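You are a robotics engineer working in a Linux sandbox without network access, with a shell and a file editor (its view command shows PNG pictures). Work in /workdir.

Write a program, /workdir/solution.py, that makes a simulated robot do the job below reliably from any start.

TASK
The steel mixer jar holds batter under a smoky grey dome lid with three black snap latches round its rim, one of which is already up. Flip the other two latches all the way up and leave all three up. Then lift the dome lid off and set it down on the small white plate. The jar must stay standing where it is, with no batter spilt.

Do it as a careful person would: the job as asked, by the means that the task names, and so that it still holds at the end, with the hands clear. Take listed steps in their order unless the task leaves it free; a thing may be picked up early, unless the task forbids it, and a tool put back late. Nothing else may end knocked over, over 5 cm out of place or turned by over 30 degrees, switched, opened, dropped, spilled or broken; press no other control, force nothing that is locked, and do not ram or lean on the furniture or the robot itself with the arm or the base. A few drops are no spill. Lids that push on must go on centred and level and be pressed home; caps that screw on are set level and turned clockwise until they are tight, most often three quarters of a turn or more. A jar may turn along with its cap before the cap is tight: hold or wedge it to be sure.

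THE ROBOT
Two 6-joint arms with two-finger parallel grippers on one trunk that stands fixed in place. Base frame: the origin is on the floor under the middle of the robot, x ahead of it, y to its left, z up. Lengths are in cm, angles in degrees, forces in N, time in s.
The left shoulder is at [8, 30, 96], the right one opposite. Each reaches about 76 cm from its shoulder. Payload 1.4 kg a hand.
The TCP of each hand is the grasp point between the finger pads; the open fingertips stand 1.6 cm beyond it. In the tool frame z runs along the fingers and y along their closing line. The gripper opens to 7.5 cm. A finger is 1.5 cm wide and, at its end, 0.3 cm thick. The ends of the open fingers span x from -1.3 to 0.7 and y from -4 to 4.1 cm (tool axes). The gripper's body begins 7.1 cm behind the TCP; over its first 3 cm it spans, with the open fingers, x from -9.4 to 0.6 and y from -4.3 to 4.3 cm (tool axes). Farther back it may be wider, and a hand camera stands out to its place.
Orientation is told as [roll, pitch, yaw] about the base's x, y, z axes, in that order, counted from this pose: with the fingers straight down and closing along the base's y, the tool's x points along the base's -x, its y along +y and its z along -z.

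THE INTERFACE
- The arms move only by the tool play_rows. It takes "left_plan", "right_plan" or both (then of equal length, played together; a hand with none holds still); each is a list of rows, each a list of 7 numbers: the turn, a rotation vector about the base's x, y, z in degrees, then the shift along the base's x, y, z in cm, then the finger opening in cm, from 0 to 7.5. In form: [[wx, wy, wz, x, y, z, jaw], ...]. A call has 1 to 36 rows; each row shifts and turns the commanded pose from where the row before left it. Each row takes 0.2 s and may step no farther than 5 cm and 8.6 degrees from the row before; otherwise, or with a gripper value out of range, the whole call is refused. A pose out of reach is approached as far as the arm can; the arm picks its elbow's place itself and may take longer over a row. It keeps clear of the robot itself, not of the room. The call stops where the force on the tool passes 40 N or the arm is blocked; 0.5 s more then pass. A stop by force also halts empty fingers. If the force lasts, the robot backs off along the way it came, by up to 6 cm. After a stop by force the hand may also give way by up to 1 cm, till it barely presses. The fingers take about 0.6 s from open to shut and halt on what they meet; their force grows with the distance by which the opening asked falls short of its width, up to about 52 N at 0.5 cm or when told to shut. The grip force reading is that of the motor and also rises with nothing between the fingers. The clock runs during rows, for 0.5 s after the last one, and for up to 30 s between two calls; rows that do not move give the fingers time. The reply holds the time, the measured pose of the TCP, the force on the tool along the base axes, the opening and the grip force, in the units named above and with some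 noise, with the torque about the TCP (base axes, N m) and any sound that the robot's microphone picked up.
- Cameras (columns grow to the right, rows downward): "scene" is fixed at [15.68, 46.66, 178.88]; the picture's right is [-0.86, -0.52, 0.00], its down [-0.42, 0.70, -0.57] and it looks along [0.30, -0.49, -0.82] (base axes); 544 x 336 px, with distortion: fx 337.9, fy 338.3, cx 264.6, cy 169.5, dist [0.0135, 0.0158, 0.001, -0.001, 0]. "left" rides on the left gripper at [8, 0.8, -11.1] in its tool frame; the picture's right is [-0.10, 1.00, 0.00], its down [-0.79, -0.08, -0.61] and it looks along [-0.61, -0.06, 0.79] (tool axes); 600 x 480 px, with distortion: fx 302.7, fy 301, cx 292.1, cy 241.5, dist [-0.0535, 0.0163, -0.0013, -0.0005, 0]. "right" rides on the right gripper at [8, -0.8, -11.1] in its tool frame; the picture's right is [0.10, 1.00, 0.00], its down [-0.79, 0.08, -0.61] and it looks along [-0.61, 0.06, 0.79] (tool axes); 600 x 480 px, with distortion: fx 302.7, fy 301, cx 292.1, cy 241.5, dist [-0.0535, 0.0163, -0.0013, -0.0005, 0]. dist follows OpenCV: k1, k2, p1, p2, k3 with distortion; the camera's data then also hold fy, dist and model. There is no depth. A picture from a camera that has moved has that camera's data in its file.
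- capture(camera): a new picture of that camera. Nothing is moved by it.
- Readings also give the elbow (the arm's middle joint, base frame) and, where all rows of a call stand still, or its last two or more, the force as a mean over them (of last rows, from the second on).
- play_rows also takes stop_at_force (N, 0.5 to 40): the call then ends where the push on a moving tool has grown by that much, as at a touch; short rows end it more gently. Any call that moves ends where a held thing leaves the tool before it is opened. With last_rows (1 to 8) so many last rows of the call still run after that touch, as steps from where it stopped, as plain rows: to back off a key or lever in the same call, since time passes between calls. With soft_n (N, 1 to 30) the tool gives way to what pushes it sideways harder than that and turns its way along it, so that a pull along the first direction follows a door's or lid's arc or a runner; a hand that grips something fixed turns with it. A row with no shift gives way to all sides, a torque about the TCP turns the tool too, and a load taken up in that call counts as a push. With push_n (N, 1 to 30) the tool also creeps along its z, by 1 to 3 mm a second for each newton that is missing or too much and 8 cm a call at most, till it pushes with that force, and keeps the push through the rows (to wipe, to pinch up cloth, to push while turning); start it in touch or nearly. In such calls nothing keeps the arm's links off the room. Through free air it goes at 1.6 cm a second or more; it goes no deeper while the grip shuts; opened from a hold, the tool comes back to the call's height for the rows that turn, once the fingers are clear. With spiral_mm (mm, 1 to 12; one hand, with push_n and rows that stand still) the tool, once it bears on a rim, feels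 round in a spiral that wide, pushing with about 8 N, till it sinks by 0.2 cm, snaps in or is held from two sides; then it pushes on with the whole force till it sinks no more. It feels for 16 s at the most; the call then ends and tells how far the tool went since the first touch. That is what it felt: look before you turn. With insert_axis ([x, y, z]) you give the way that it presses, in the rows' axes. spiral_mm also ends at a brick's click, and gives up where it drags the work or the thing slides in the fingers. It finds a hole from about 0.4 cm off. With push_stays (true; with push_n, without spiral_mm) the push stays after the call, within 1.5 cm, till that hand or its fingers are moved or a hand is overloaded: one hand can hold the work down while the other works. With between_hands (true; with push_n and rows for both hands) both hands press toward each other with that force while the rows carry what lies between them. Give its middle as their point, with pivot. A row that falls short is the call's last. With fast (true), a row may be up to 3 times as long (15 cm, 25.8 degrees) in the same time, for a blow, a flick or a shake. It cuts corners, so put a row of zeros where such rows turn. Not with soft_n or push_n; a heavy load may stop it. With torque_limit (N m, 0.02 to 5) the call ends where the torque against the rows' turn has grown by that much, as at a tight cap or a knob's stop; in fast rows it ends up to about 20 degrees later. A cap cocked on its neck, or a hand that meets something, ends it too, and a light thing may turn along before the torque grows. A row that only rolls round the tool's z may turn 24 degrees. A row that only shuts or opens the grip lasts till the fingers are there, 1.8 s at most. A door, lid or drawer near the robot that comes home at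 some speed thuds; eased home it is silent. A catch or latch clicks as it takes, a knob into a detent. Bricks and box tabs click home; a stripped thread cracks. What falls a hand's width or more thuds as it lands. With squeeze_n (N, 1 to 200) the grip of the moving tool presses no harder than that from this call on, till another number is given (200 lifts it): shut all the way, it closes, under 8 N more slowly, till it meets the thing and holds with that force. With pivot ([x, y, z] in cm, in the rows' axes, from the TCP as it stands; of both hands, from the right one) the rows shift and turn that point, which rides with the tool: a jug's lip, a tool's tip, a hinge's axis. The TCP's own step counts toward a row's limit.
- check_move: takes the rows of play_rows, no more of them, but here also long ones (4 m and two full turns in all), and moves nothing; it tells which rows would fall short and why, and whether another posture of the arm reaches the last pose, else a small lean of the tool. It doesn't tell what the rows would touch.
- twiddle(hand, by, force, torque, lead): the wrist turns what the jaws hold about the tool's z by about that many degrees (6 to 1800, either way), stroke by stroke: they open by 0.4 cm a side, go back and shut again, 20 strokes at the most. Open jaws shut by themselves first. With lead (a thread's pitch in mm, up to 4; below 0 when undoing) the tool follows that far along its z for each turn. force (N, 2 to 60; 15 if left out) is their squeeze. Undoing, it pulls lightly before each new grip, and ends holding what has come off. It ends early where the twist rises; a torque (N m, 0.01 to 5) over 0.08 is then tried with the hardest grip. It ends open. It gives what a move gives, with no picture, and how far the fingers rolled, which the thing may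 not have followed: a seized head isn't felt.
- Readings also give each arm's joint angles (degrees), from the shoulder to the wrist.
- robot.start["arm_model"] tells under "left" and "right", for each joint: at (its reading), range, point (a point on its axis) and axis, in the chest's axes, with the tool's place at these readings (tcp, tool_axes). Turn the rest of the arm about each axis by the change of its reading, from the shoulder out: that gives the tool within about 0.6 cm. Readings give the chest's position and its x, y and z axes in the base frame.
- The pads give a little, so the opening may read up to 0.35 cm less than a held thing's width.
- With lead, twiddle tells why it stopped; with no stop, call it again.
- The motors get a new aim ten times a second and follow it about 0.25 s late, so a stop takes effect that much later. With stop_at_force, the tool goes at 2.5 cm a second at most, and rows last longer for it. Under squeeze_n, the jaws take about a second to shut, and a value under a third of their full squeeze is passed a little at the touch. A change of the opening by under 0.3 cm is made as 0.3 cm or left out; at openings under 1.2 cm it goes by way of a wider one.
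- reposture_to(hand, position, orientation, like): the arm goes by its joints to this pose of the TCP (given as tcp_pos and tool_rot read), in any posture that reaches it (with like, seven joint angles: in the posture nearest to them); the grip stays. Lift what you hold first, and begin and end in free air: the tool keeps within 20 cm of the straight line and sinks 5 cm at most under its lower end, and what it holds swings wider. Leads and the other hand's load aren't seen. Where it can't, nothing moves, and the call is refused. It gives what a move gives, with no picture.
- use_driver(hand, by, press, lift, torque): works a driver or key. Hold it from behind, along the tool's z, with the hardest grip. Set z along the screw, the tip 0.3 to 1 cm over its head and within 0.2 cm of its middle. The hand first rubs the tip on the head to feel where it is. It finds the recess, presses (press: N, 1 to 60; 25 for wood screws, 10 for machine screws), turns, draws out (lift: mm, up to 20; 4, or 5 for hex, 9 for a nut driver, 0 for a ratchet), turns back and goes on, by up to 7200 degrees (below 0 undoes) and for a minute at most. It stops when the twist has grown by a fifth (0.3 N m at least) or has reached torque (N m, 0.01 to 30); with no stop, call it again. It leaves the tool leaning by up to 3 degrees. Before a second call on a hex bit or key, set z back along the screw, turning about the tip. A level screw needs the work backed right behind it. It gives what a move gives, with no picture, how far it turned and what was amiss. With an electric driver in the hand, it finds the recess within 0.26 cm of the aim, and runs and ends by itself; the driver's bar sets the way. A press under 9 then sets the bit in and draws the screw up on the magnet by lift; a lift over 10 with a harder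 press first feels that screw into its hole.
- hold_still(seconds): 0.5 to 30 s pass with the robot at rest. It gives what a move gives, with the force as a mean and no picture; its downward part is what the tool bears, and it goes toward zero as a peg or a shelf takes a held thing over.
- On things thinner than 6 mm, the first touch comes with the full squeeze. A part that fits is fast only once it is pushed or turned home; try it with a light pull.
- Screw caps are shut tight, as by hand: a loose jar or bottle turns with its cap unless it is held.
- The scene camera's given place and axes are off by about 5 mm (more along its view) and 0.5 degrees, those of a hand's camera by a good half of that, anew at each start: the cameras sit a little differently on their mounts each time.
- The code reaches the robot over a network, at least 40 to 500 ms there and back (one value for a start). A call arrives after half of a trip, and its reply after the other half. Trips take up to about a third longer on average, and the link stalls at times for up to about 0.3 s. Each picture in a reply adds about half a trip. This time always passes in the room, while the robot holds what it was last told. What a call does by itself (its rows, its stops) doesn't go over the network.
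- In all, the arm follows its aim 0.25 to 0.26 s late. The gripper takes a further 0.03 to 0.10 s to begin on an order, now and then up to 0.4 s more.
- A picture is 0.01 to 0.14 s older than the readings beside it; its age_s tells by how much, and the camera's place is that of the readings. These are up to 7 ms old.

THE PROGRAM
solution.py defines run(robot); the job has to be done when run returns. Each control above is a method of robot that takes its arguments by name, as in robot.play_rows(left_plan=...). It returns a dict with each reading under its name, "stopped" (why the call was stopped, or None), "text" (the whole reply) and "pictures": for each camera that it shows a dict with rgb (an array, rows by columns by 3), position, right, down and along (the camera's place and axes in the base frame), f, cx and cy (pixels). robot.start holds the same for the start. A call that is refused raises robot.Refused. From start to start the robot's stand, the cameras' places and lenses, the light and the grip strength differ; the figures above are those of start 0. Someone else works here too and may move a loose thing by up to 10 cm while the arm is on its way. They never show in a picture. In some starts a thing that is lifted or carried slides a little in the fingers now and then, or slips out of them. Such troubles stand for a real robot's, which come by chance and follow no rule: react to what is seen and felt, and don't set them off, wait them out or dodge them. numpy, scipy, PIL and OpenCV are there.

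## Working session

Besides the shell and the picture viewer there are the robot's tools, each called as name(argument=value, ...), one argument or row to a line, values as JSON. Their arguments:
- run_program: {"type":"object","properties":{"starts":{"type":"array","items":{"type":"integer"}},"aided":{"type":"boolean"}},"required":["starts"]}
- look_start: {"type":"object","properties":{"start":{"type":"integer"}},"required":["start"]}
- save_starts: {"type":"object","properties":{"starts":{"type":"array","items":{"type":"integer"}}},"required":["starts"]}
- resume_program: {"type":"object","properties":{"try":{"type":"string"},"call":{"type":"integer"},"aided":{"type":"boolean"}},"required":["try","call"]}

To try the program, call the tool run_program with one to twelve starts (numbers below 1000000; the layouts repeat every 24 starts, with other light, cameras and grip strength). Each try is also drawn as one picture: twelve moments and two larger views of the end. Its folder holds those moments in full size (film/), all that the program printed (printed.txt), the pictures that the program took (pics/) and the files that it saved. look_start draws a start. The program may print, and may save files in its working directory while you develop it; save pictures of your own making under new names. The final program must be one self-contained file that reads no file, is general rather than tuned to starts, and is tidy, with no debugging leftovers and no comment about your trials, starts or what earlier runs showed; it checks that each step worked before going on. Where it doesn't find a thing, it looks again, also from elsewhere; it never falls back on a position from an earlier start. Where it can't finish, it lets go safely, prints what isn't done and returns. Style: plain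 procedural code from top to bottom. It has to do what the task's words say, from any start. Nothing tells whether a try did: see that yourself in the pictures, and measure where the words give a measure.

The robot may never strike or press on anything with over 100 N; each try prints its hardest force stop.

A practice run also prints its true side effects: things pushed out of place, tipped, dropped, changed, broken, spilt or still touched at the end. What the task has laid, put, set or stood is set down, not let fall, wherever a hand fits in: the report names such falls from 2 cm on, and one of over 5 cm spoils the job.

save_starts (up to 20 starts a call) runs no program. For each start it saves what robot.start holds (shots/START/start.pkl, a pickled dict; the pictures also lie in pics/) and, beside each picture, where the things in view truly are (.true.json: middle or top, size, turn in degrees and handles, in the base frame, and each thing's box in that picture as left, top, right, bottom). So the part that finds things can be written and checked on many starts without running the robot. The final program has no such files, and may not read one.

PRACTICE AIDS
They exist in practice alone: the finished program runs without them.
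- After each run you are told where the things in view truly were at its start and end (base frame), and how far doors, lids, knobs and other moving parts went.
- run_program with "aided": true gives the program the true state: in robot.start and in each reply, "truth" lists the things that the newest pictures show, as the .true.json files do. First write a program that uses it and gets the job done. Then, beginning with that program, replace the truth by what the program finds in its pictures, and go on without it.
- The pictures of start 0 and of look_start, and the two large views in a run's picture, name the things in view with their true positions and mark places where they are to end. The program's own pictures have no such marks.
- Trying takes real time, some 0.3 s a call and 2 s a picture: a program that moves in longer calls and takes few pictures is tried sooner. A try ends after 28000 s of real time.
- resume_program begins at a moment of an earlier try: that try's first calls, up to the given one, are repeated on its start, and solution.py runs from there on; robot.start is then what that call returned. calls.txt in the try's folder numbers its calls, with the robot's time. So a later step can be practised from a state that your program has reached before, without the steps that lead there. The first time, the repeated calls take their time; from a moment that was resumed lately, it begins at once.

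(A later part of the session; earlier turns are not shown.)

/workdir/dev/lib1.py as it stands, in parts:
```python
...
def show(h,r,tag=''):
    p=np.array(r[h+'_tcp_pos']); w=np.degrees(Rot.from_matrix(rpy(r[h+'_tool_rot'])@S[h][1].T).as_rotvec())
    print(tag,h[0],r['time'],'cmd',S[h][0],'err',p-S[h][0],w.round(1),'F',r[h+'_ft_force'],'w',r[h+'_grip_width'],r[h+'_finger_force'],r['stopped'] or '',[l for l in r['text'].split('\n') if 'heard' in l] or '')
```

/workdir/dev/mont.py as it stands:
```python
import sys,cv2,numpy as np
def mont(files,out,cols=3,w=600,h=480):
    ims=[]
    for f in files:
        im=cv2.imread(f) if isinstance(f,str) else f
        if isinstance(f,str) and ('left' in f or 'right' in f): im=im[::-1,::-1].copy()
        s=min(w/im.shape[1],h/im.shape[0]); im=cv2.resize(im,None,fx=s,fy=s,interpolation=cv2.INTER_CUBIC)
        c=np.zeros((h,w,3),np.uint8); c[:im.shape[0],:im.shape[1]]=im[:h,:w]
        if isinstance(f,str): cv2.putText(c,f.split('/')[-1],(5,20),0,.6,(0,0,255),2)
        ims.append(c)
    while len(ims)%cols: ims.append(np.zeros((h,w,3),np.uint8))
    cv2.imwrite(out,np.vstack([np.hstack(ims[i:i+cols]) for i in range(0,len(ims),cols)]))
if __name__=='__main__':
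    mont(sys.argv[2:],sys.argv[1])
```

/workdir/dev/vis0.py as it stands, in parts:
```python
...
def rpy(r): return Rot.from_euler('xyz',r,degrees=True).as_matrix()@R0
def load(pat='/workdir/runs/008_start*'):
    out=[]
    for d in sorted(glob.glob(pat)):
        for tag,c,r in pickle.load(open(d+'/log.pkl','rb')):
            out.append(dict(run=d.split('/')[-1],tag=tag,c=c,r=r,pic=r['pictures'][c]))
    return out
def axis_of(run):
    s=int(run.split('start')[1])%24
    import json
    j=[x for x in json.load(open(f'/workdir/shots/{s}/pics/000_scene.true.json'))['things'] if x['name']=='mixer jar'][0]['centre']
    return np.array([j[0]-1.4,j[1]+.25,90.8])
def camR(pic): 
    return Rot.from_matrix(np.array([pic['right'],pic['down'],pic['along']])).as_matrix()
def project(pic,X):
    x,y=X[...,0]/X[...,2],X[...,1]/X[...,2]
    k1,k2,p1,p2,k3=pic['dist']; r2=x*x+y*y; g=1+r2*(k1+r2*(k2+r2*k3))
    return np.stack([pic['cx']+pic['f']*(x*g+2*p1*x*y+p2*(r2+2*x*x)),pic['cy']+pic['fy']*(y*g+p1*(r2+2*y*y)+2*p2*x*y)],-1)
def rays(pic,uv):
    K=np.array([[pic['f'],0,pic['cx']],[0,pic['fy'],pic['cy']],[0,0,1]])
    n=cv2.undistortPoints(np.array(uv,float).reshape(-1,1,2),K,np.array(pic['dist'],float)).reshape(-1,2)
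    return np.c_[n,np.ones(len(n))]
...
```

View /workdir/pics/a.png

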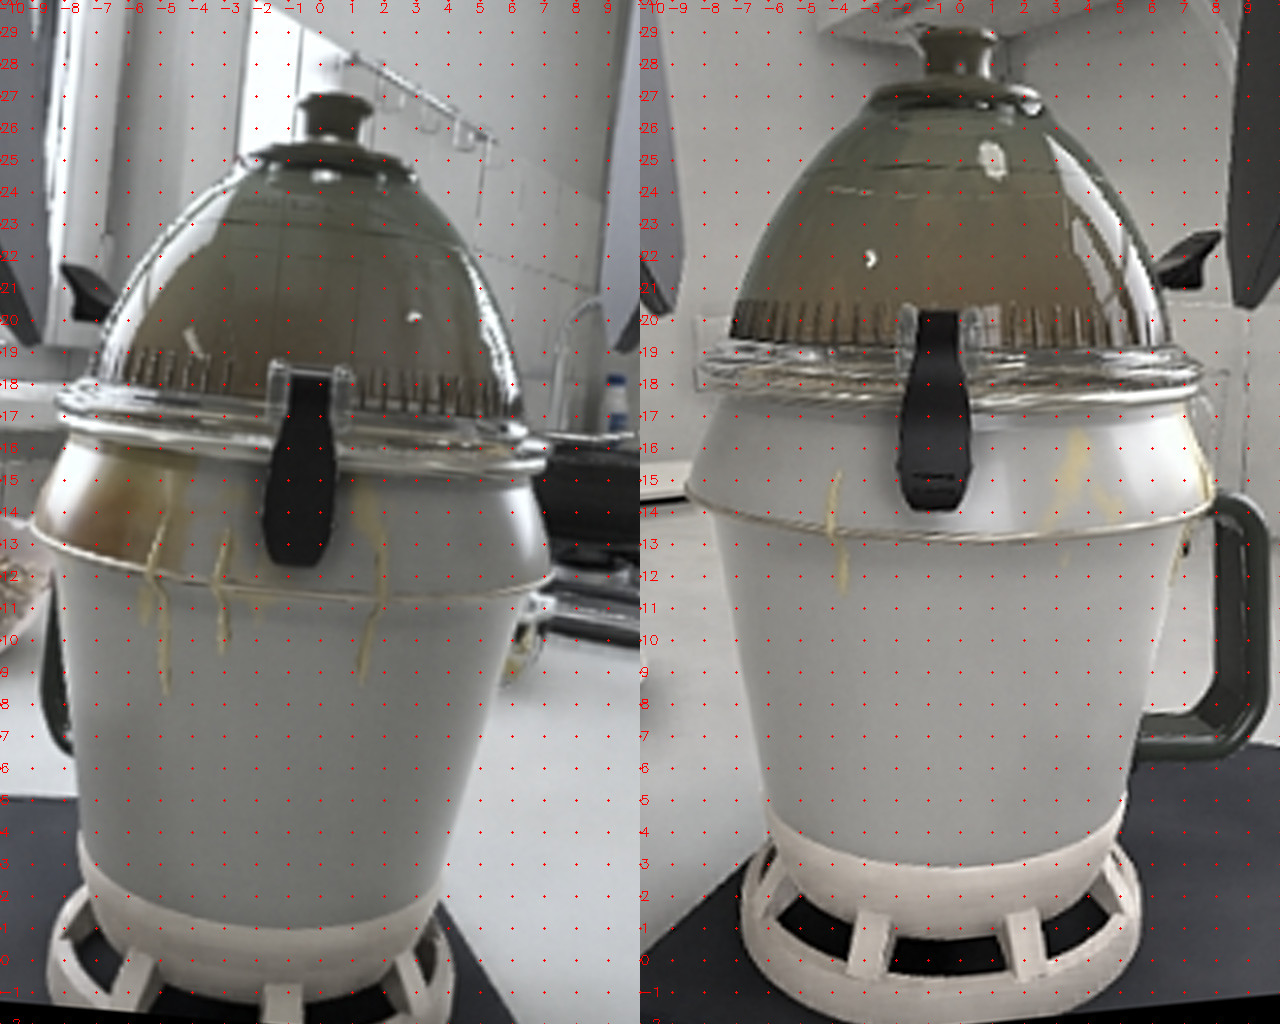

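```bash
cd /workdir/dev; cat > core.py <<'E'
from vis0 import *
from scipy.ndimage import map_coordinates
UP=np.array([0,0,1.])
def unit(v): return v/np.maximum(np.linalg.norm(v,axis=-1,keepdims=True),1e-9)
def radial(az): 
    a=np.radians(az); return np.stack([np.cos(a),np.sin(a),0*a],-1)
def edge_set(P,T,out,eye,pol,w):
    m=unit(np.cross(P-eye,T)); m*=np.where((m*out).sum(-1,keepdims=True)<0,-1,1)
    return np.c_[P,m,np.full(len(P),pol),np.full(len(P),w)]
def outline(prof,eye,pol,w,n):
    prof=np.asarray(prof,float)
    s=(np.arange((len(prof)-1)*n)+.5)/n; i=s.astype(int)
    d=prof[i+1]-prof[i]; r,z=(prof[i]+d*(s-i)[:,None]).T; sl=d[:,0]/d[:,1]
    c=(r+sl*(eye[2]-z))/np.hypot(*eye[:2]); ok=np.abs(c)<.93
    r,z,sl,c=[np.tile(a[ok],2) for a in (r,z,sl,c)]
    u=radial(np.degrees(np.arctan2(eye[1],eye[0])+np.arccos(c)*np.repeat([1,-1],ok.sum())))
    return np.c_[u*r[:,None]+UP*z[:,None],unit(u-UP*sl[:,None]),np.full(len(r),pol),np.full(len(r),w)]
def arc(r,z,eye,span,pol,w,n,mid=0):
    u=radial(np.degrees(np.arctan2(eye[1],eye[0]))+mid+np.linspace(-span,span,n))
    return edge_set(u*r+UP*z,np.cross(UP,u),UP+0*u,eye,pol,w)
M=dict(
 dome=np.array([[6.75,18.3],[6.55,19.3],[6.2,20.5],[5.65,21.7],[4.9,22.9],[4.1,24.0],[3.2,25.0]]),
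 knob=np.array([[1.05,26.5],[1.05,27.4]]),
 body=np.array([[5.6,4.2],[6.45,8.2],[7.3,12.2]]),
 shoulder=np.array([[7.9,13.8],[7.1,16.1]]),
 lip=np.array([8.0,13.5]), hem=np.array([6.8,18.1]), top=np.array([1.25,27.75]), band=np.array([5.55,4.0]), foot=np.array([6.0,0.]),
 latch=np.array([[-.3,.2,.52],[0.05,.38,.52],[.5,.25,.52],[.9,-.3,.55],[1.15,-1.1,.68],[1.3,-2.2,.78],[1.6,-3.5,.8],[1.9,-4.5,.55],
                 [1.7,-4.55,.55],[1.3,-3.5,.8],[.9,-2.2,.78],[.8,-1.1,.68],[.45,-.4,.55],[-.1,-.35,.52]]))
PIV=(7.3,18.9); AZ=np.array([0,121.3,-121.3])
def latch_verts(M,az,ang):
    a=np.radians(ang); L=M['latch']; u=radial(az); t=np.cross(UP,u)
    r=PIV[0]+L[:,0]*np.cos(a)-L[:,1]*np.sin(a); z=PIV[1]+L[:,0]*np.sin(a)+L[:,1]*np.cos(a)
    return r[:,None]*u+z[:,None]*UP,L[:,2:3]*t,t
def latch_edges(M,az,ang,eye,w=1.,sel=None):
    C,W,t=latch_verts(M,az,ang); C2,W2=np.roll(C,-1,0),np.roll(W,-1,0)
    N=unit(np.cross(C2-C,t)); front=(N*(eye-(C+C2)/2)).sum(1)>0
    out=[]
    for s in (1,-1):
        A,B=C+s*W,C2+s*W2
        sil=front!=((eye-(A+B)/2)@t*s>0)
        for f in (.17,.5,.83):
            e=edge_set(A+(B-A)*f,B-A,N+s*t,eye,1,w); e[:,7]*=sil*np.minimum(np.linalg.norm(B-A,axis=1),1); out.append(e)
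    sil=front!=np.roll(front,1)
    for f in (-.7,-.35,0,.35,.7):
        e=edge_set(C+W*f,t+0*C,N+np.roll(N,1,0),eye,1,w); e[:,7]*=sil; out.append(e)
    return np.vstack(out)
def jar_parts(M,eye,angs):
    parts=dict(dome=outline(M['dome'],eye,1,1,4),knob=outline(M['knob'],eye,1,1,4),body=outline(M['body'],eye,0,1,10),shoulder=outline(M['shoulder'],eye,0,.7,5),
       lip=arc(*M['lip'],eye,68,0,.7,30),hem=arc(*M['hem'],eye,55,-1,.3,20),top=arc(*M['top'],eye,50,1,1,5,180*(eye[2]>27.8)),band=arc(*M['band'],eye,55,-1,.5,16),foot=arc(*M['foot'],eye,70,-1,.7,20))
    for k in range(3):
        facing=radial(AZ[k])@eye>0
        e=latch_edges(M,AZ[k],angs[k],eye); e[:,7]*=facing; parts[f'l{k}']=e
    return parts
def prep(pic):
    g=np.log(cv2.GaussianBlur(pic['rgb'].astype(np.float32),(0,0),.7)+25)
    return g
CAMT={'left':(np.array([8,.8,-11.1]),),'right':(np.array([8,-.8,-11.1]),)}
def hand_mask(v,grow=7,shift=np.zeros(3)):
    p=v['pic'];h=v['c'];r=v['r'];Rt=rpy(r[h+'_tool_rot']);Rc=camR(p)@Rt; c=Rt.T@(p['position']-np.array(r[h+'_tcp_pos']))+shift
    m=np.zeros(p['rgb'].shape[:2],np.uint8);w=r[h+'_grip_width']/2
    hulls=[[(x,s*(w+y),z) for x,y,z in [(.5,0,1.6),(.5,.3,1.6),(-1.2,0,.3),(.7,0,-5.2),(.7,2.8,-5.2),(.7,2.,-2.5),(-6,0,-5.2)]] for s in (1,-1)]
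    hulls.append([(x,y,z) for x in (-9,.7) for y in (-4.6,4.6) for z in (-5.2,-10.5)])
    for H in hulls:
        uv=project(p,(np.array(H)-c)@Rc.T); cv2.fillConvexPoly(m,cv2.convexHull(uv.round().astype(np.int32)),1)
    return cv2.dilate(m,np.ones((2*grow+1,)*2,np.uint8))
def to_image(pic,E,R,t):
    X=E[:,:3]@R.T+t; return X,project(pic,X),unit((E[:,3:6]@R.T)[:,:2])
def visible(uv,mask):
    H,W=mask.shape; x,y=uv.round().astype(int).T
    ok=(x>3)&(y>3)&(x<W-4)&(y<H-4); ok[ok]=mask[y[ok],x[ok]]==0; return ok
OFF=np.arange(-12,12.01,.5)
def responses(g,uv,n,pol):
    o=np.r_[OFF[0]-1,OFF[0]-.5,OFF,OFF[-1]+.5,OFF[-1]+1]; tt=np.c_[-n[:,1],n[:,0]]; s=0
    for k in (-1.5,0,1.5):
        q=(uv[:,None]+n[:,None]*o[None,:,None]+k*tt[:,None]).astype(np.float32)
        s=s+cv2.remap(g,q[...,0],q[...,1],cv2.INTER_LINEAR,borderMode=cv2.BORDER_REPLICATE)/3
    d=s[:,4:]-s[:,:-4]; lum=d.mean(2); chroma=np.linalg.norm(d-lum[...,None],axis=2)
    return np.where(pol[:,None]==0,np.abs(lum)+chroma,np.maximum(lum*pol[:,None],0))
def match(resp,sigma):
    k=np.exp(-.5*(OFF/sigma)**2)
    pk=np.zeros(resp.shape,bool); pk[:,1:-1]=(resp[:,1:-1]>=resp[:,:-2])&(resp[:,1:-1]>resp[:,2:])
    val=pk*k*resp/(resp+.12); j=np.clip(val.argmax(1),1,len(OFF)-2); i=np.arange(len(j))
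    a,b,c=resp[i,j-1],resp[i,j],resp[i,j+1]
    return OFF[j]+.5*np.clip(.5*(a-c)/np.minimum(a-2*b+c,-1e-6),-.5,.5),val[i,j]
def fit(pic,g,mask,model,R,t,Rp,tp,sig_r=4.,sig_t=3.,sigmas=(5,4,3,2,1.5,1.2,1,1)):
    for sg in sigmas:
        E=model(-R.T@t); X,uv,n=to_image(pic,E,R,t); ok=visible(uv,mask)&(E[:,7]>0)
        E,X,uv,n=E[ok],X[ok],uv[ok],n[ok]
        if len(E)<10: return R,t,0
        o,q=match(responses(g,uv,n,E[:,6]),sg)
        gX=pic['f']*np.c_[n,-(n*X[:,:2]).sum(1)/X[:,2]]/X[:,2:]
        J=np.c_[np.cross(X,gX),gX]
        Dr=R@Rp.T; pr=np.r_[Rot.from_matrix(Dr).as_rotvec(),t-Dr@tp]; Wp=np.diag([np.radians(sig_r)**-2]*3+[sig_t**-2]*3)
        d=np.zeros(6)
        for _ in range(4):
            w=E[:,7]*q/(1+((o-J@d)/(.6*sg))**2)/max(sg,1.5)**2
            d=np.linalg.solve(J.T@(J*w[:,None])+Wp,J.T@(w*o)-Wp@pr)
        D=Rot.from_rotvec(d[:3]).as_matrix(); R,t=D@R,D@t+d[3:]
    return R,t,(E[:,7]*q).sum()/E[:,7].sum()
def coarse(pic,g,mask,model,R,t,reach=50,rolls=(-6,-3,0,3,6),scales=(1,),top=3):
    lum=cv2.GaussianBlur(g.mean(2),(0,0),1.5)
    gx,gy=[cv2.Sobel(lum,cv2.CV_32F,*a)[::2,::2]/2 for a in ((1,0),(0,1))]
    k=(1-mask[::2,::2])/(np.hypot(gx,gy)+.12); h=reach//2
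    gx,gy=[np.pad(a*k,h+1) for a in (gx,gy)]
    out=[]
    for roll in rolls:
      for sc in scales:
        c=R@(UP*16)+t; D=Rot.from_rotvec(unit(c)*np.radians(roll)).as_matrix(); R1,t1=D@R,D@t+c*(sc-1)
        E=model(-R1.T@t1); X,uv,n=to_image(pic,E,R1,t1); ok=visible(uv,0*mask)&(E[:,7]>0)
        S=np.zeros((2*h+1,)*2,np.float32)
        for (x,y),nn,pol,w in zip((uv[ok]/2).round().astype(int),n[ok],E[ok,6],E[ok,7]):
            d=gx[y+1:y+2*h+2,x+1:x+2*h+2]*nn[0]+gy[y+1:y+2*h+2,x+1:x+2*h+2]*nn[1]
            S+=w*(d*pol if pol else np.abs(d)*.7)
        y,x=np.unravel_index(S.argmax(),S.shape); c0=project(pic,c)
        a,b=unit(rays(pic,[c0,c0+2*np.array([x-h,y-h])])); D=Rot.from_rotvec(np.cross(a,b)).as_matrix()
        out.append((S.max(),D@R1,D@t1))
    return sorted(out,key=lambda o:-o[0])[:top]
def draw(pic,E,R,t,mask=None,s=2,crop=True):
    im=cv2.resize(pic['rgb'][:,:,::-1],None,fx=s,fy=s,interpolation=cv2.INTER_CUBIC)
    X,uv,n=to_image(pic,E,R,t); ok=E[:,7]>0
    if mask is not None: ok&=visible(uv,mask)
    for p in uv[ok]: cv2.circle(im,tuple(((p+.5)*s-.5).round().astype(int)),1,(0,0,255),-1)
    if crop:
        lo=np.maximum(uv[ok].min(0)-15,0)*s;hi=(uv[ok].max(0)+15)*s; im=im[int(lo[1]):int(hi[1]),int(lo[0]):int(hi[0])]
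    return im[::-1,::-1].copy()
E
cat > b1.py <<'E'
from core import *
from mont import mont
import time
V=[v for v in load() if v['c']!='scene' and v['tag']!='home']
angs=[115,0,0]
model=lambda eye: np.vstack(list(jar_parts(M,eye,angs).values()))
t0=time.time();res=[]
for v in V:
    p=v['pic'];Rp=camR(p);tp=Rp@(axis_of(v['run'])-p['position']);g=prep(p);m=hand_mask(v)
    c=[fit(p,g,m,model,R,t,Rp,tp) for _,R,t in coarse(p,g,m,model,Rp,tp)]
    R,t,q=max(c,key=lambda c:c[2]); v.update(R=R,t=t,q=q,m=m)
print((time.time()-t0)/len(V))
pickle.dump([(v['R'],v['t'],v['q']) for v in V],open('poses.pkl','wb'))
print(np.array([v['q'] for v in V]).reshape(10,16))
mont([draw(v['pic'],model(-v['R'].T@v['t']),v['R'],v['t'],v['m']) for v in V[:8]],'/workdir/pics/a.png',4,480,620)
E
python3 b1.py
```

```text
Traceback (most recent call last):
  File "/workdir/dev/b1.py", line 9, in <module>
    p=v['pic'];Rp=camR(p);tp=Rp@(axis_of(v['run'])-p['position']);g=prep(p);m=hand_mask(v)
                                                                              ~~~~~~~~~^^^
  File "/workdir/dev/core.py", line 59, in hand_mask
    p=v['pic'];h=v['c'];r=v['r'];Rt=rpy(r[h+'_tool_rot']);Rc=camR(p)@Rt; c=Rt.T@(p['position']-np.array(r[h+'_tcp_pos']))+shift
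                                        ~^^^^^^^^^^^^^^^
KeyError: 'left_tool_rot'
```

View /workdir/pics/a.png

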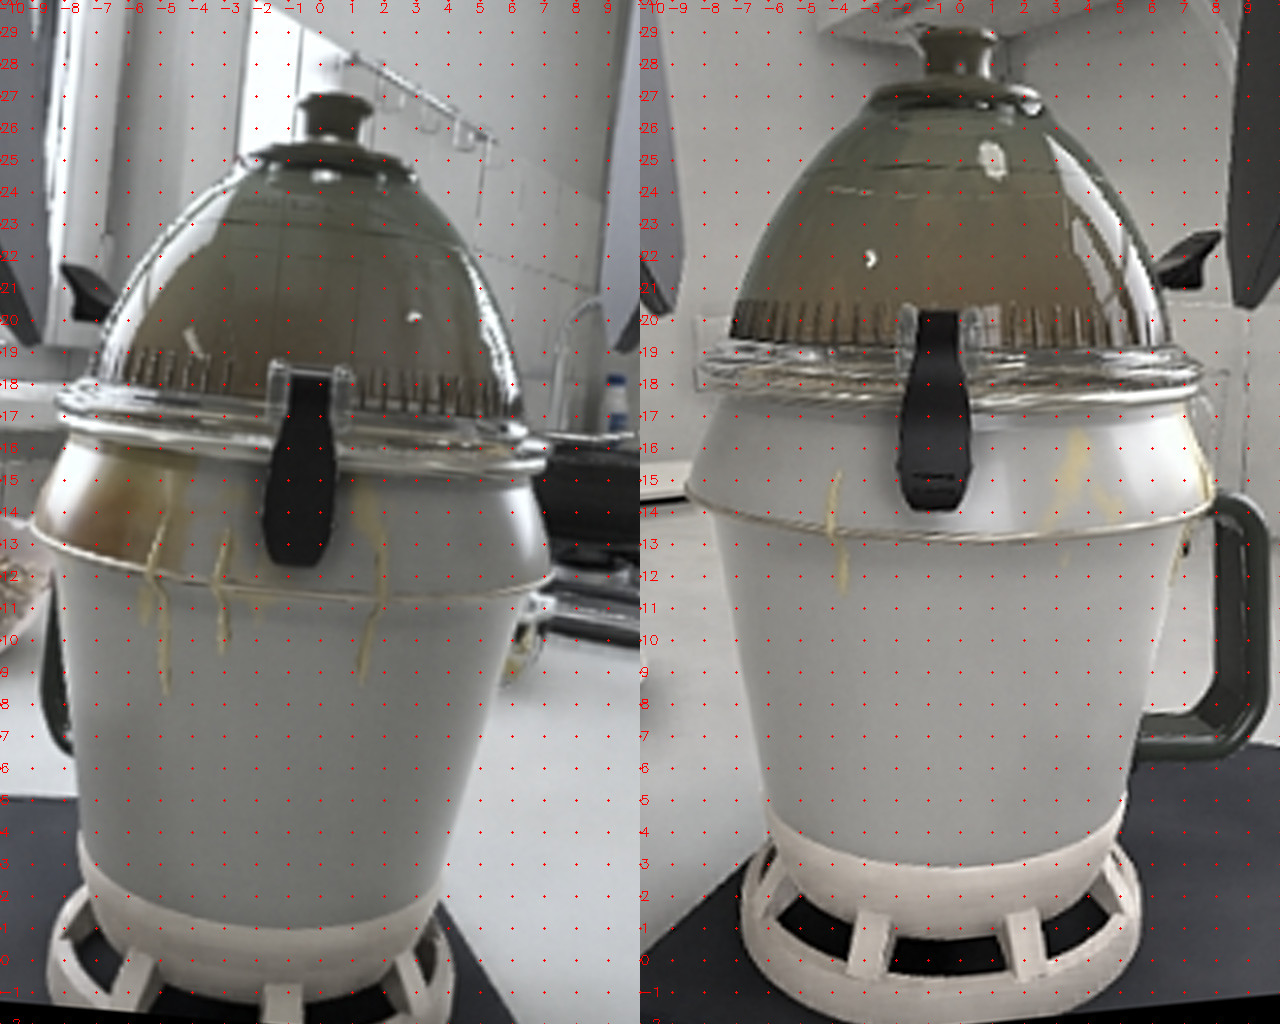

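```bash
cd /workdir; ls; ls dev runs
```

```text
dev
pics
runs
shots
solution.py
start0
dev:
b1.py
core.py
e1.py
e2.py
e3.py
e4.py
e5.py
e6.py
kin.py
lib0.py
lib1.py
mont.py
vis0.py

runs:
003_start2
004_start0
005_start2
006_start2
007_start2
008_start0
008_start1
008_start11
008_start2
008_start22
008_start4
008_start5
008_start7
008_start8
008_start9
```

```bash
cd /workdir/dev; for f in vis0.py core.py b1.py; do echo "=== $f"; cat $f; done
```

```text
=== vis0.py
import numpy as np, cv2, pickle, glob
from scipy.spatial.transform import Rotation as Rot
np.set_printoptions(precision=2,suppress=True,linewidth=170)
R0=np.diag([-1.,1,-1])
def rpy(r): return Rot.from_euler('xyz',r,degrees=True).as_matrix()@R0
def load(pat='/workdir/runs/008_start*'):
    out=[]
    for d in sorted(glob.glob(pat)):
        for tag,c,r in pickle.load(open(d+'/log.pkl','rb')):
            out.append(dict(run=d.split('/')[-1],tag=tag,c=c,r=r,pic=r['pictures'][c]))
    return out
def axis_of(run):
    s=int(run.split('start')[1])%24
    import json
    j=[x for x in json.load(open(f'/workdir/shots/{s}/pics/000_scene.true.json'))['things'] if x['name']=='mixer jar'][0]['centre']
    return np.array([j[0]-1.4,j[1]+.25,90.8])
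def camR(pic): 
    return Rot.from_matrix(np.array([pic['right'],pic['down'],pic['along']])).as_matrix()
def project(pic,X):
    x,y=X[...,0]/X[...,2],X[...,1]/X[...,2]
    k1,k2,p1,p2,k3=pic['dist']; r2=x*x+y*y; g=1+r2*(k1+r2*(k2+r2*k3))
    return np.stack([pic['cx']+pic['f']*(x*g+2*p1*x*y+p2*(r2+2*x*x)),pic['cy']+pic['fy']*(y*g+p1*(r2+2*y*y)+2*p2*x*y)],-1)
def rays(pic,uv):
    K=np.array([[pic['f'],0,pic['cx']],[0,pic['fy'],pic['cy']],[0,0,1]])
    n=cv2.undistortPoints(np.array(uv,float).reshape(-1,1,2),K,np.array(pic['dist'],float)).reshape(-1,2)
    return np.c_[n,np.ones(len(n))]
def rectify(pic,R,t,u,r0,r1,z0,z1,s,grid=1,org=np.zeros(3)):
    rr,zz=np.meshgrid(np.arange(r0,r1,1/s),np.arange(z1,z0,-1/s))
    P=org+rr[...,None]*u+zz[...,None]*np.array([0,0,1.])
    uv=project(pic,P@R.T+t).astype(np.float32)
    im=cv2.remap(pic['rgb'][:,:,::-1].copy(),uv[...,0],uv[...,1],cv2.INTER_CUBIC)
    for z in range(int(np.ceil(z0)),int(z1)+1,grid):
        y=int((z1-z)*s); cv2.putText(im,str(z),(0,y+4),0,.45,(0,0,255),1)
        for r in range(int(np.ceil(r0)),int(r1)+1,grid):
            cv2.circle(im,(int((r-r0)*s),y),1,(0,0,255),-1)
    for r in range(int(np.ceil(r0)),int(r1)+1,grid): cv2.putText(im,str(r),(int((r-r0)*s)-5,12),0,.45,(0,0,255),1)
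    return im
=== core.py
from vis0 import *
from scipy.ndimage import map_coordinates
UP=np.array([0,0,1.])
def unit(v): return v/np.maximum(np.linalg.norm(v,axis=-1,keepdims=True),1e-9)
def radial(az): 
    a=np.radians(az); return np.stack([np.cos(a),np.sin(a),0*a],-1)
def edge_set(P,T,out,eye,pol,w):
    m=unit(np.cross(P-eye,T)); m*=np.where((m*out).sum(-1,keepdims=True)<0,-1,1)
    return np.c_[P,m,np.full(len(P),pol),np.full(len(P),w)]
def outline(prof,eye,pol,w,n):
    prof=np.asarray(prof,float)
    s=(np.arange((len(prof)-1)*n)+.5)/n; i=s.astype(int)
    d=prof[i+1]-prof[i]; r,z=(prof[i]+d*(s-i)[:,None]).T; sl=d[:,0]/d[:,1]
    c=(r+sl*(eye[2]-z))/np.hypot(*eye[:2]); ok=np.abs(c)<.93
    r,z,sl,c=[np.tile(a[ok],2) for a in (r,z,sl,c)]
    u=radial(np.degrees(np.arctan2(eye[1],eye[0])+np.arccos(c)*np.repeat([1,-1],ok.sum())))
    return np.c_[u*r[:,None]+UP*z[:,None],unit(u-UP*sl[:,None]),np.full(len(r),pol),np.full(len(r),w)]
def arc(r,z,eye,span,pol,w,n,mid=0):
    u=radial(np.degrees(np.arctan2(eye[1],eye[0]))+mid+np.linspace(-span,span,n))
    return edge_set(u*r+UP*z,np.cross(UP,u),UP+0*u,eye,pol,w)
M=dict(
 dome=np.array([[6.75,18.3],[6.55,19.3],[6.2,20.5],[5.65,21.7],[4.9,22.9],[4.1,24.0],[3.2,25.0]]),
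 knob=np.array([[1.05,26.5],[1.05,27.4]]),
 body=np.array([[5.6,4.2],[6.45,8.2],[7.3,12.2]]),
 shoulder=np.array([[7.9,13.8],[7.1,16.1]]),
 lip=np.array([8.0,13.5]), hem=np.array([6.8,18.1]), top=np.array([1.25,27.75]), band=np.array([5.55,4.0]), foot=np.array([6.0,0.]),
 latch=np.array([[-.3,.2,.52],[0.05,.38,.52],[.5,.25,.52],[.9,-.3,.55],[1.15,-1.1,.68],[1.3,-2.2,.78],[1.6,-3.5,.8],[1.9,-4.5,.55],
                 [1.7,-4.55,.55],[1.3,-3.5,.8],[.9,-2.2,.78],[.8,-1.1,.68],[.45,-.4,.55],[-.1,-.35,.52]]))
PIV=(7.3,18.9); AZ=np.array([0,121.3,-121.3])
def latch_verts(M,az,ang):
    a=np.radians(ang); L=M['latch']; u=radial(az); t=np.cross(UP,u)
    r=PIV[0]+L[:,0]*np.cos(a)-L[:,1]*np.sin(a); z=PIV[1]+L[:,0]*np.sin(a)+L[:,1]*np.cos(a)
    return r[:,None]*u+z[:,None]*UP,L[:,2:3]*t,t
def latch_edges(M,az,ang,eye,w=1.,sel=None):
    C,W,t=latch_verts(M,az,ang); C2,W2=np.roll(C,-1,0),np.roll(W,-1,0)
    N=unit(np.cross(C2-C,t)); front=(N*(eye-(C+C2)/2)).sum(1)>0
    out=[]
    for s in (1,-1):
        A,B=C+s*W,C2+s*W2
        sil=front!=((eye-(A+B)/2)@t*s>0)
        for f in (.17,.5,.83):
            e=edge_set(A+(B-A)*f,B-A,N+s*t,eye,1,w); e[:,7]*=sil*np.minimum(np.linalg.norm(B-A,axis=1),1); out.append(e)
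    sil=front!=np.roll(front,1)
    for f in (-.7,-.35,0,.35,.7):
        e=edge_set(C+W*f,t+0*C,N+np.roll(N,1,0),eye,1,w); e[:,7]*=sil; out.append(e)
    return np.vstack(out)
def jar_parts(M,eye,angs):
    parts=dict(dome=outline(M['dome'],eye,1,1,4),knob=outline(M['knob'],eye,1,1,4),body=outline(M['body'],eye,0,1,10),shoulder=outline(M['shoulder'],eye,0,.7,5),
       lip=arc(*M['lip'],eye,68,0,.7,30),hem=arc(*M['hem'],eye,55,-1,.3,20),top=arc(*M['top'],eye,50,1,1,5,180*(eye[2]>27.8)),band=arc(*M['band'],eye,55,-1,.5,16),foot=arc(*M['foot'],eye,70,-1,.7,20))
    for k in range(3):
        facing=radial(AZ[k])@eye>0
        e=latch_edges(M,AZ[k],angs[k],eye); e[:,7]*=facing; parts[f'l{k}']=e
    return parts
def prep(pic):
    g=np.log(cv2.GaussianBlur(pic['rgb'].astype(np.float32),(0,0),.7)+25)
    return g
CAMT={'left':(np.array([8,.8,-11.1]),),'right':(np.array([8,-.8,-11.1]),)}
def hand_mask(v,grow=7,shift=np.zeros(3)):
    p=v['pic'];h=v['c'];r=v['r'];Rt=rpy(r[h+'_tool_rot']);Rc=camR(p)@Rt; c=Rt.T@(p['position']-np.array(r[h+'_tcp_pos']))+shift
    m=np.zeros(p['rgb'].shape[:2],np.uint8);w=r[h+'_grip_width']/2
    hulls=[[(x,s*(w+y),z) for x,y,z in [(.5,0,1.6),(.5,.3,1.6),(-1.2,0,.3),(.7,0,-5.2),(.7,2.8,-5.2),(.7,2.,-2.5),(-6,0,-5.2)]] for s in (1,-1)]
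    hulls.append([(x,y,z) for x in (-9,.7) for y in (-4.6,4.6) for z in (-5.2,-10.5)])
    for H in hulls:
        uv=project(p,(np.array(H)-c)@Rc.T); cv2.fillConvexPoly(m,cv2.convexHull(uv.round().astype(np.int32)),1)
    return cv2.dilate(m,np.ones((2*grow+1,)*2,np.uint8))
def to_image(pic,E,R,t):
    X=E[:,:3]@R.T+t; return X,project(pic,X),unit((E[:,3:6]@R.T)[:,:2])
def visible(uv,mask):
    H,W=mask.shape; x,y=uv.round().astype(int).T
    ok=(x>3)&(y>3)&(x<W-4)&(y<H-4); ok[ok]=mask[y[ok],x[ok]]==0; return ok
OFF=np.arange(-12,12.01,.5)
def responses(g,uv,n,pol):
    o=np.r_[OFF[0]-1,OFF[0]-.5,OFF,OFF[-1]+.5,OFF[-1]+1]; tt=np.c_[-n[:,1],n[:,0]]; s=0
    for k in (-1.5,0,1.5):
        q=(uv[:,None]+n[:,None]*o[None,:,None]+k*tt[:,None]).astype(np.float32)
        s=s+cv2.remap(g,q[...,0],q[...,1],cv2.INTER_LINEAR,borderMode=cv2.BORDER_REPLICATE)/3
    d=s[:,4:]-s[:,:-4]; lum=d.mean(2); chroma=np.linalg.norm(d-lum[...,None],axis=2)
    return np.where(pol[:,None]==0,np.abs(lum)+chroma,np.maximum(lum*pol[:,None],0))
def match(resp,sigma):
    k=np.exp(-.5*(OFF/sigma)**2)
    pk=np.zeros(resp.shape,bool); pk[:,1:-1]=(resp[:,1:-1]>=resp[:,:-2])&(resp[:,1:-1]>resp[:,2:])
    val=pk*k*resp/(resp+.12); j=np.clip(val.argmax(1),1,len(OFF)-2); i=np.arange(len(j))
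    a,b,c=resp[i,j-1],resp[i,j],resp[i,j+1]
    return OFF[j]+.5*np.clip(.5*(a-c)/np.minimum(a-2*b+c,-1e-6),-.5,.5),val[i,j]
def fit(pic,g,mask,model,R,t,Rp,tp,sig_r=4.,sig_t=3.,sigmas=(5,4,3,2,1.5,1.2,1,1)):
    for sg in sigmas:
        E=model(-R.T@t); X,uv,n=to_image(pic,E,R,t); ok=visible(uv,mask)&(E[:,7]>0)
        E,X,uv,n=E[ok],X[ok],uv[ok],n[ok]
        if len(E)<10: return R,t,0
        o,q=match(responses(g,uv,n,E[:,6]),sg)
        gX=pic['f']*np.c_[n,-(n*X[:,:2]).sum(1)/X[:,2]]/X[:,2:]
        J=np.c_[np.cross(X,gX),gX]
        Dr=R@Rp.T; pr=np.r_[Rot.from_matrix(Dr).as_rotvec(),t-Dr@tp]; Wp=np.diag([np.radians(sig_r)**-2]*3+[sig_t**-2]*3)
        d=np.zeros(6)
        for _ in range(4):
            w=E[:,7]*q/(1+((o-J@d)/(.6*sg))**2)/max(sg,1.5)**2
            d=np.linalg.solve(J.T@(J*w[:,None])+Wp,J.T@(w*o)-Wp@pr)
        D=Rot.from_rotvec(d[:3]).as_matrix(); R,t=D@R,D@t+d[3:]
    return R,t,(E[:,7]*q).sum()/E[:,7].sum()
def coarse(pic,g,mask,model,R,t,reach=50,rolls=(-6,-3,0,3,6),scales=(1,),top=3):
    lum=cv2.GaussianBlur(g.mean(2),(0,0),1.5)
    gx,gy=[cv2.Sobel(lum,cv2.CV_32F,*a)[::2,::2]/2 for a in ((1,0),(0,1))]
    k=(1-mask[::2,::2])/(np.hypot(gx,gy)+.12); h=reach//2
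    gx,gy=[np.pad(a*k,h+1) for a in (gx,gy)]
    out=[]
    for roll in rolls:
      for sc in scales:
        c=R@(UP*16)+t; D=Rot.from_rotvec(unit(c)*np.radians(roll)).as_matrix(); R1,t1=D@R,D@t+c*(sc-1)
        E=model(-R1.T@t1); X,uv,n=to_image(pic,E,R1,t1); ok=visible(uv,0*mask)&(E[:,7]>0)
        S=np.zeros((2*h+1,)*2,np.float32)
        for (x,y),nn,pol,w in zip((uv[ok]/2).round().astype(int),n[ok],E[ok,6],E[ok,7]):
            d=gx[y+1:y+2*h+2,x+1:x+2*h+2]*nn[0]+gy[y+1:y+2*h+2,x+1:x+2*h+2]*nn[1]
            S+=w*(d*pol if pol else np.abs(d)*.7)
        y,x=np.unravel_index(S.argmax(),S.shape); c0=project(pic,c)
        a,b=unit(rays(pic,[c0,c0+2*np.array([x-h,y-h])])); D=Rot.from_rotvec(np.cross(a,b)).as_matrix()
        out.append((S.max(),D@R1,D@t1))
    return sorted(out,key=lambda o:-o[0])[:top]
def draw(pic,E,R,t,mask=None,s=2,crop=True):
    im=cv2.resize(pic['rgb'][:,:,::-1],None,fx=s,fy=s,interpolation=cv2.INTER_CUBIC)
    X,uv,n=to_image(pic,E,R,t); ok=E[:,7]>0
    if mask is not None: ok&=visible(uv,mask)
    for p in uv[ok]: cv2.circle(im,tuple(((p+.5)*s-.5).round().astype(int)),1,(0,0,255),-1)
    if crop:
        lo=np.maximum(uv[ok].min(0)-15,0)*s;hi=(uv[ok].max(0)+15)*s; im=im[int(lo[1]):int(hi[1]),int(lo[0]):int(hi[0])]
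    return im[::-1,::-1].copy()
=== b1.py
from core import *
from mont import mont
import time
V=[v for v in load() if v['c']!='scene' and v['tag']!='home']
angs=[115,0,0]
model=lambda eye: np.vstack(list(jar_parts(M,eye,angs).values()))
t0=time.time();res=[]
for v in V:
    p=v['pic'];Rp=camR(p);tp=Rp@(axis_of(v['run'])-p['position']);g=prep(p);m=hand_mask(v)
    c=[fit(p,g,m,model,R,t,Rp,tp) for _,R,t in coarse(p,g,m,model,Rp,tp)]
    R,t,q=max(c,key=lambda c:c[2]); v.update(R=R,t=t,q=q,m=m)
print((time.time()-t0)/len(V))
pickle.dump([(v['R'],v['t'],v['q']) for v in V],open('poses.pkl','wb'))
print(np.array([v['q'] for v in V]).reshape(10,16))
mont([draw(v['pic'],model(-v['R'].T@v['t']),v['R'],v['t'],v['m']) for v in V[:8]],'/workdir/pics/a.png',4,480,620)
```

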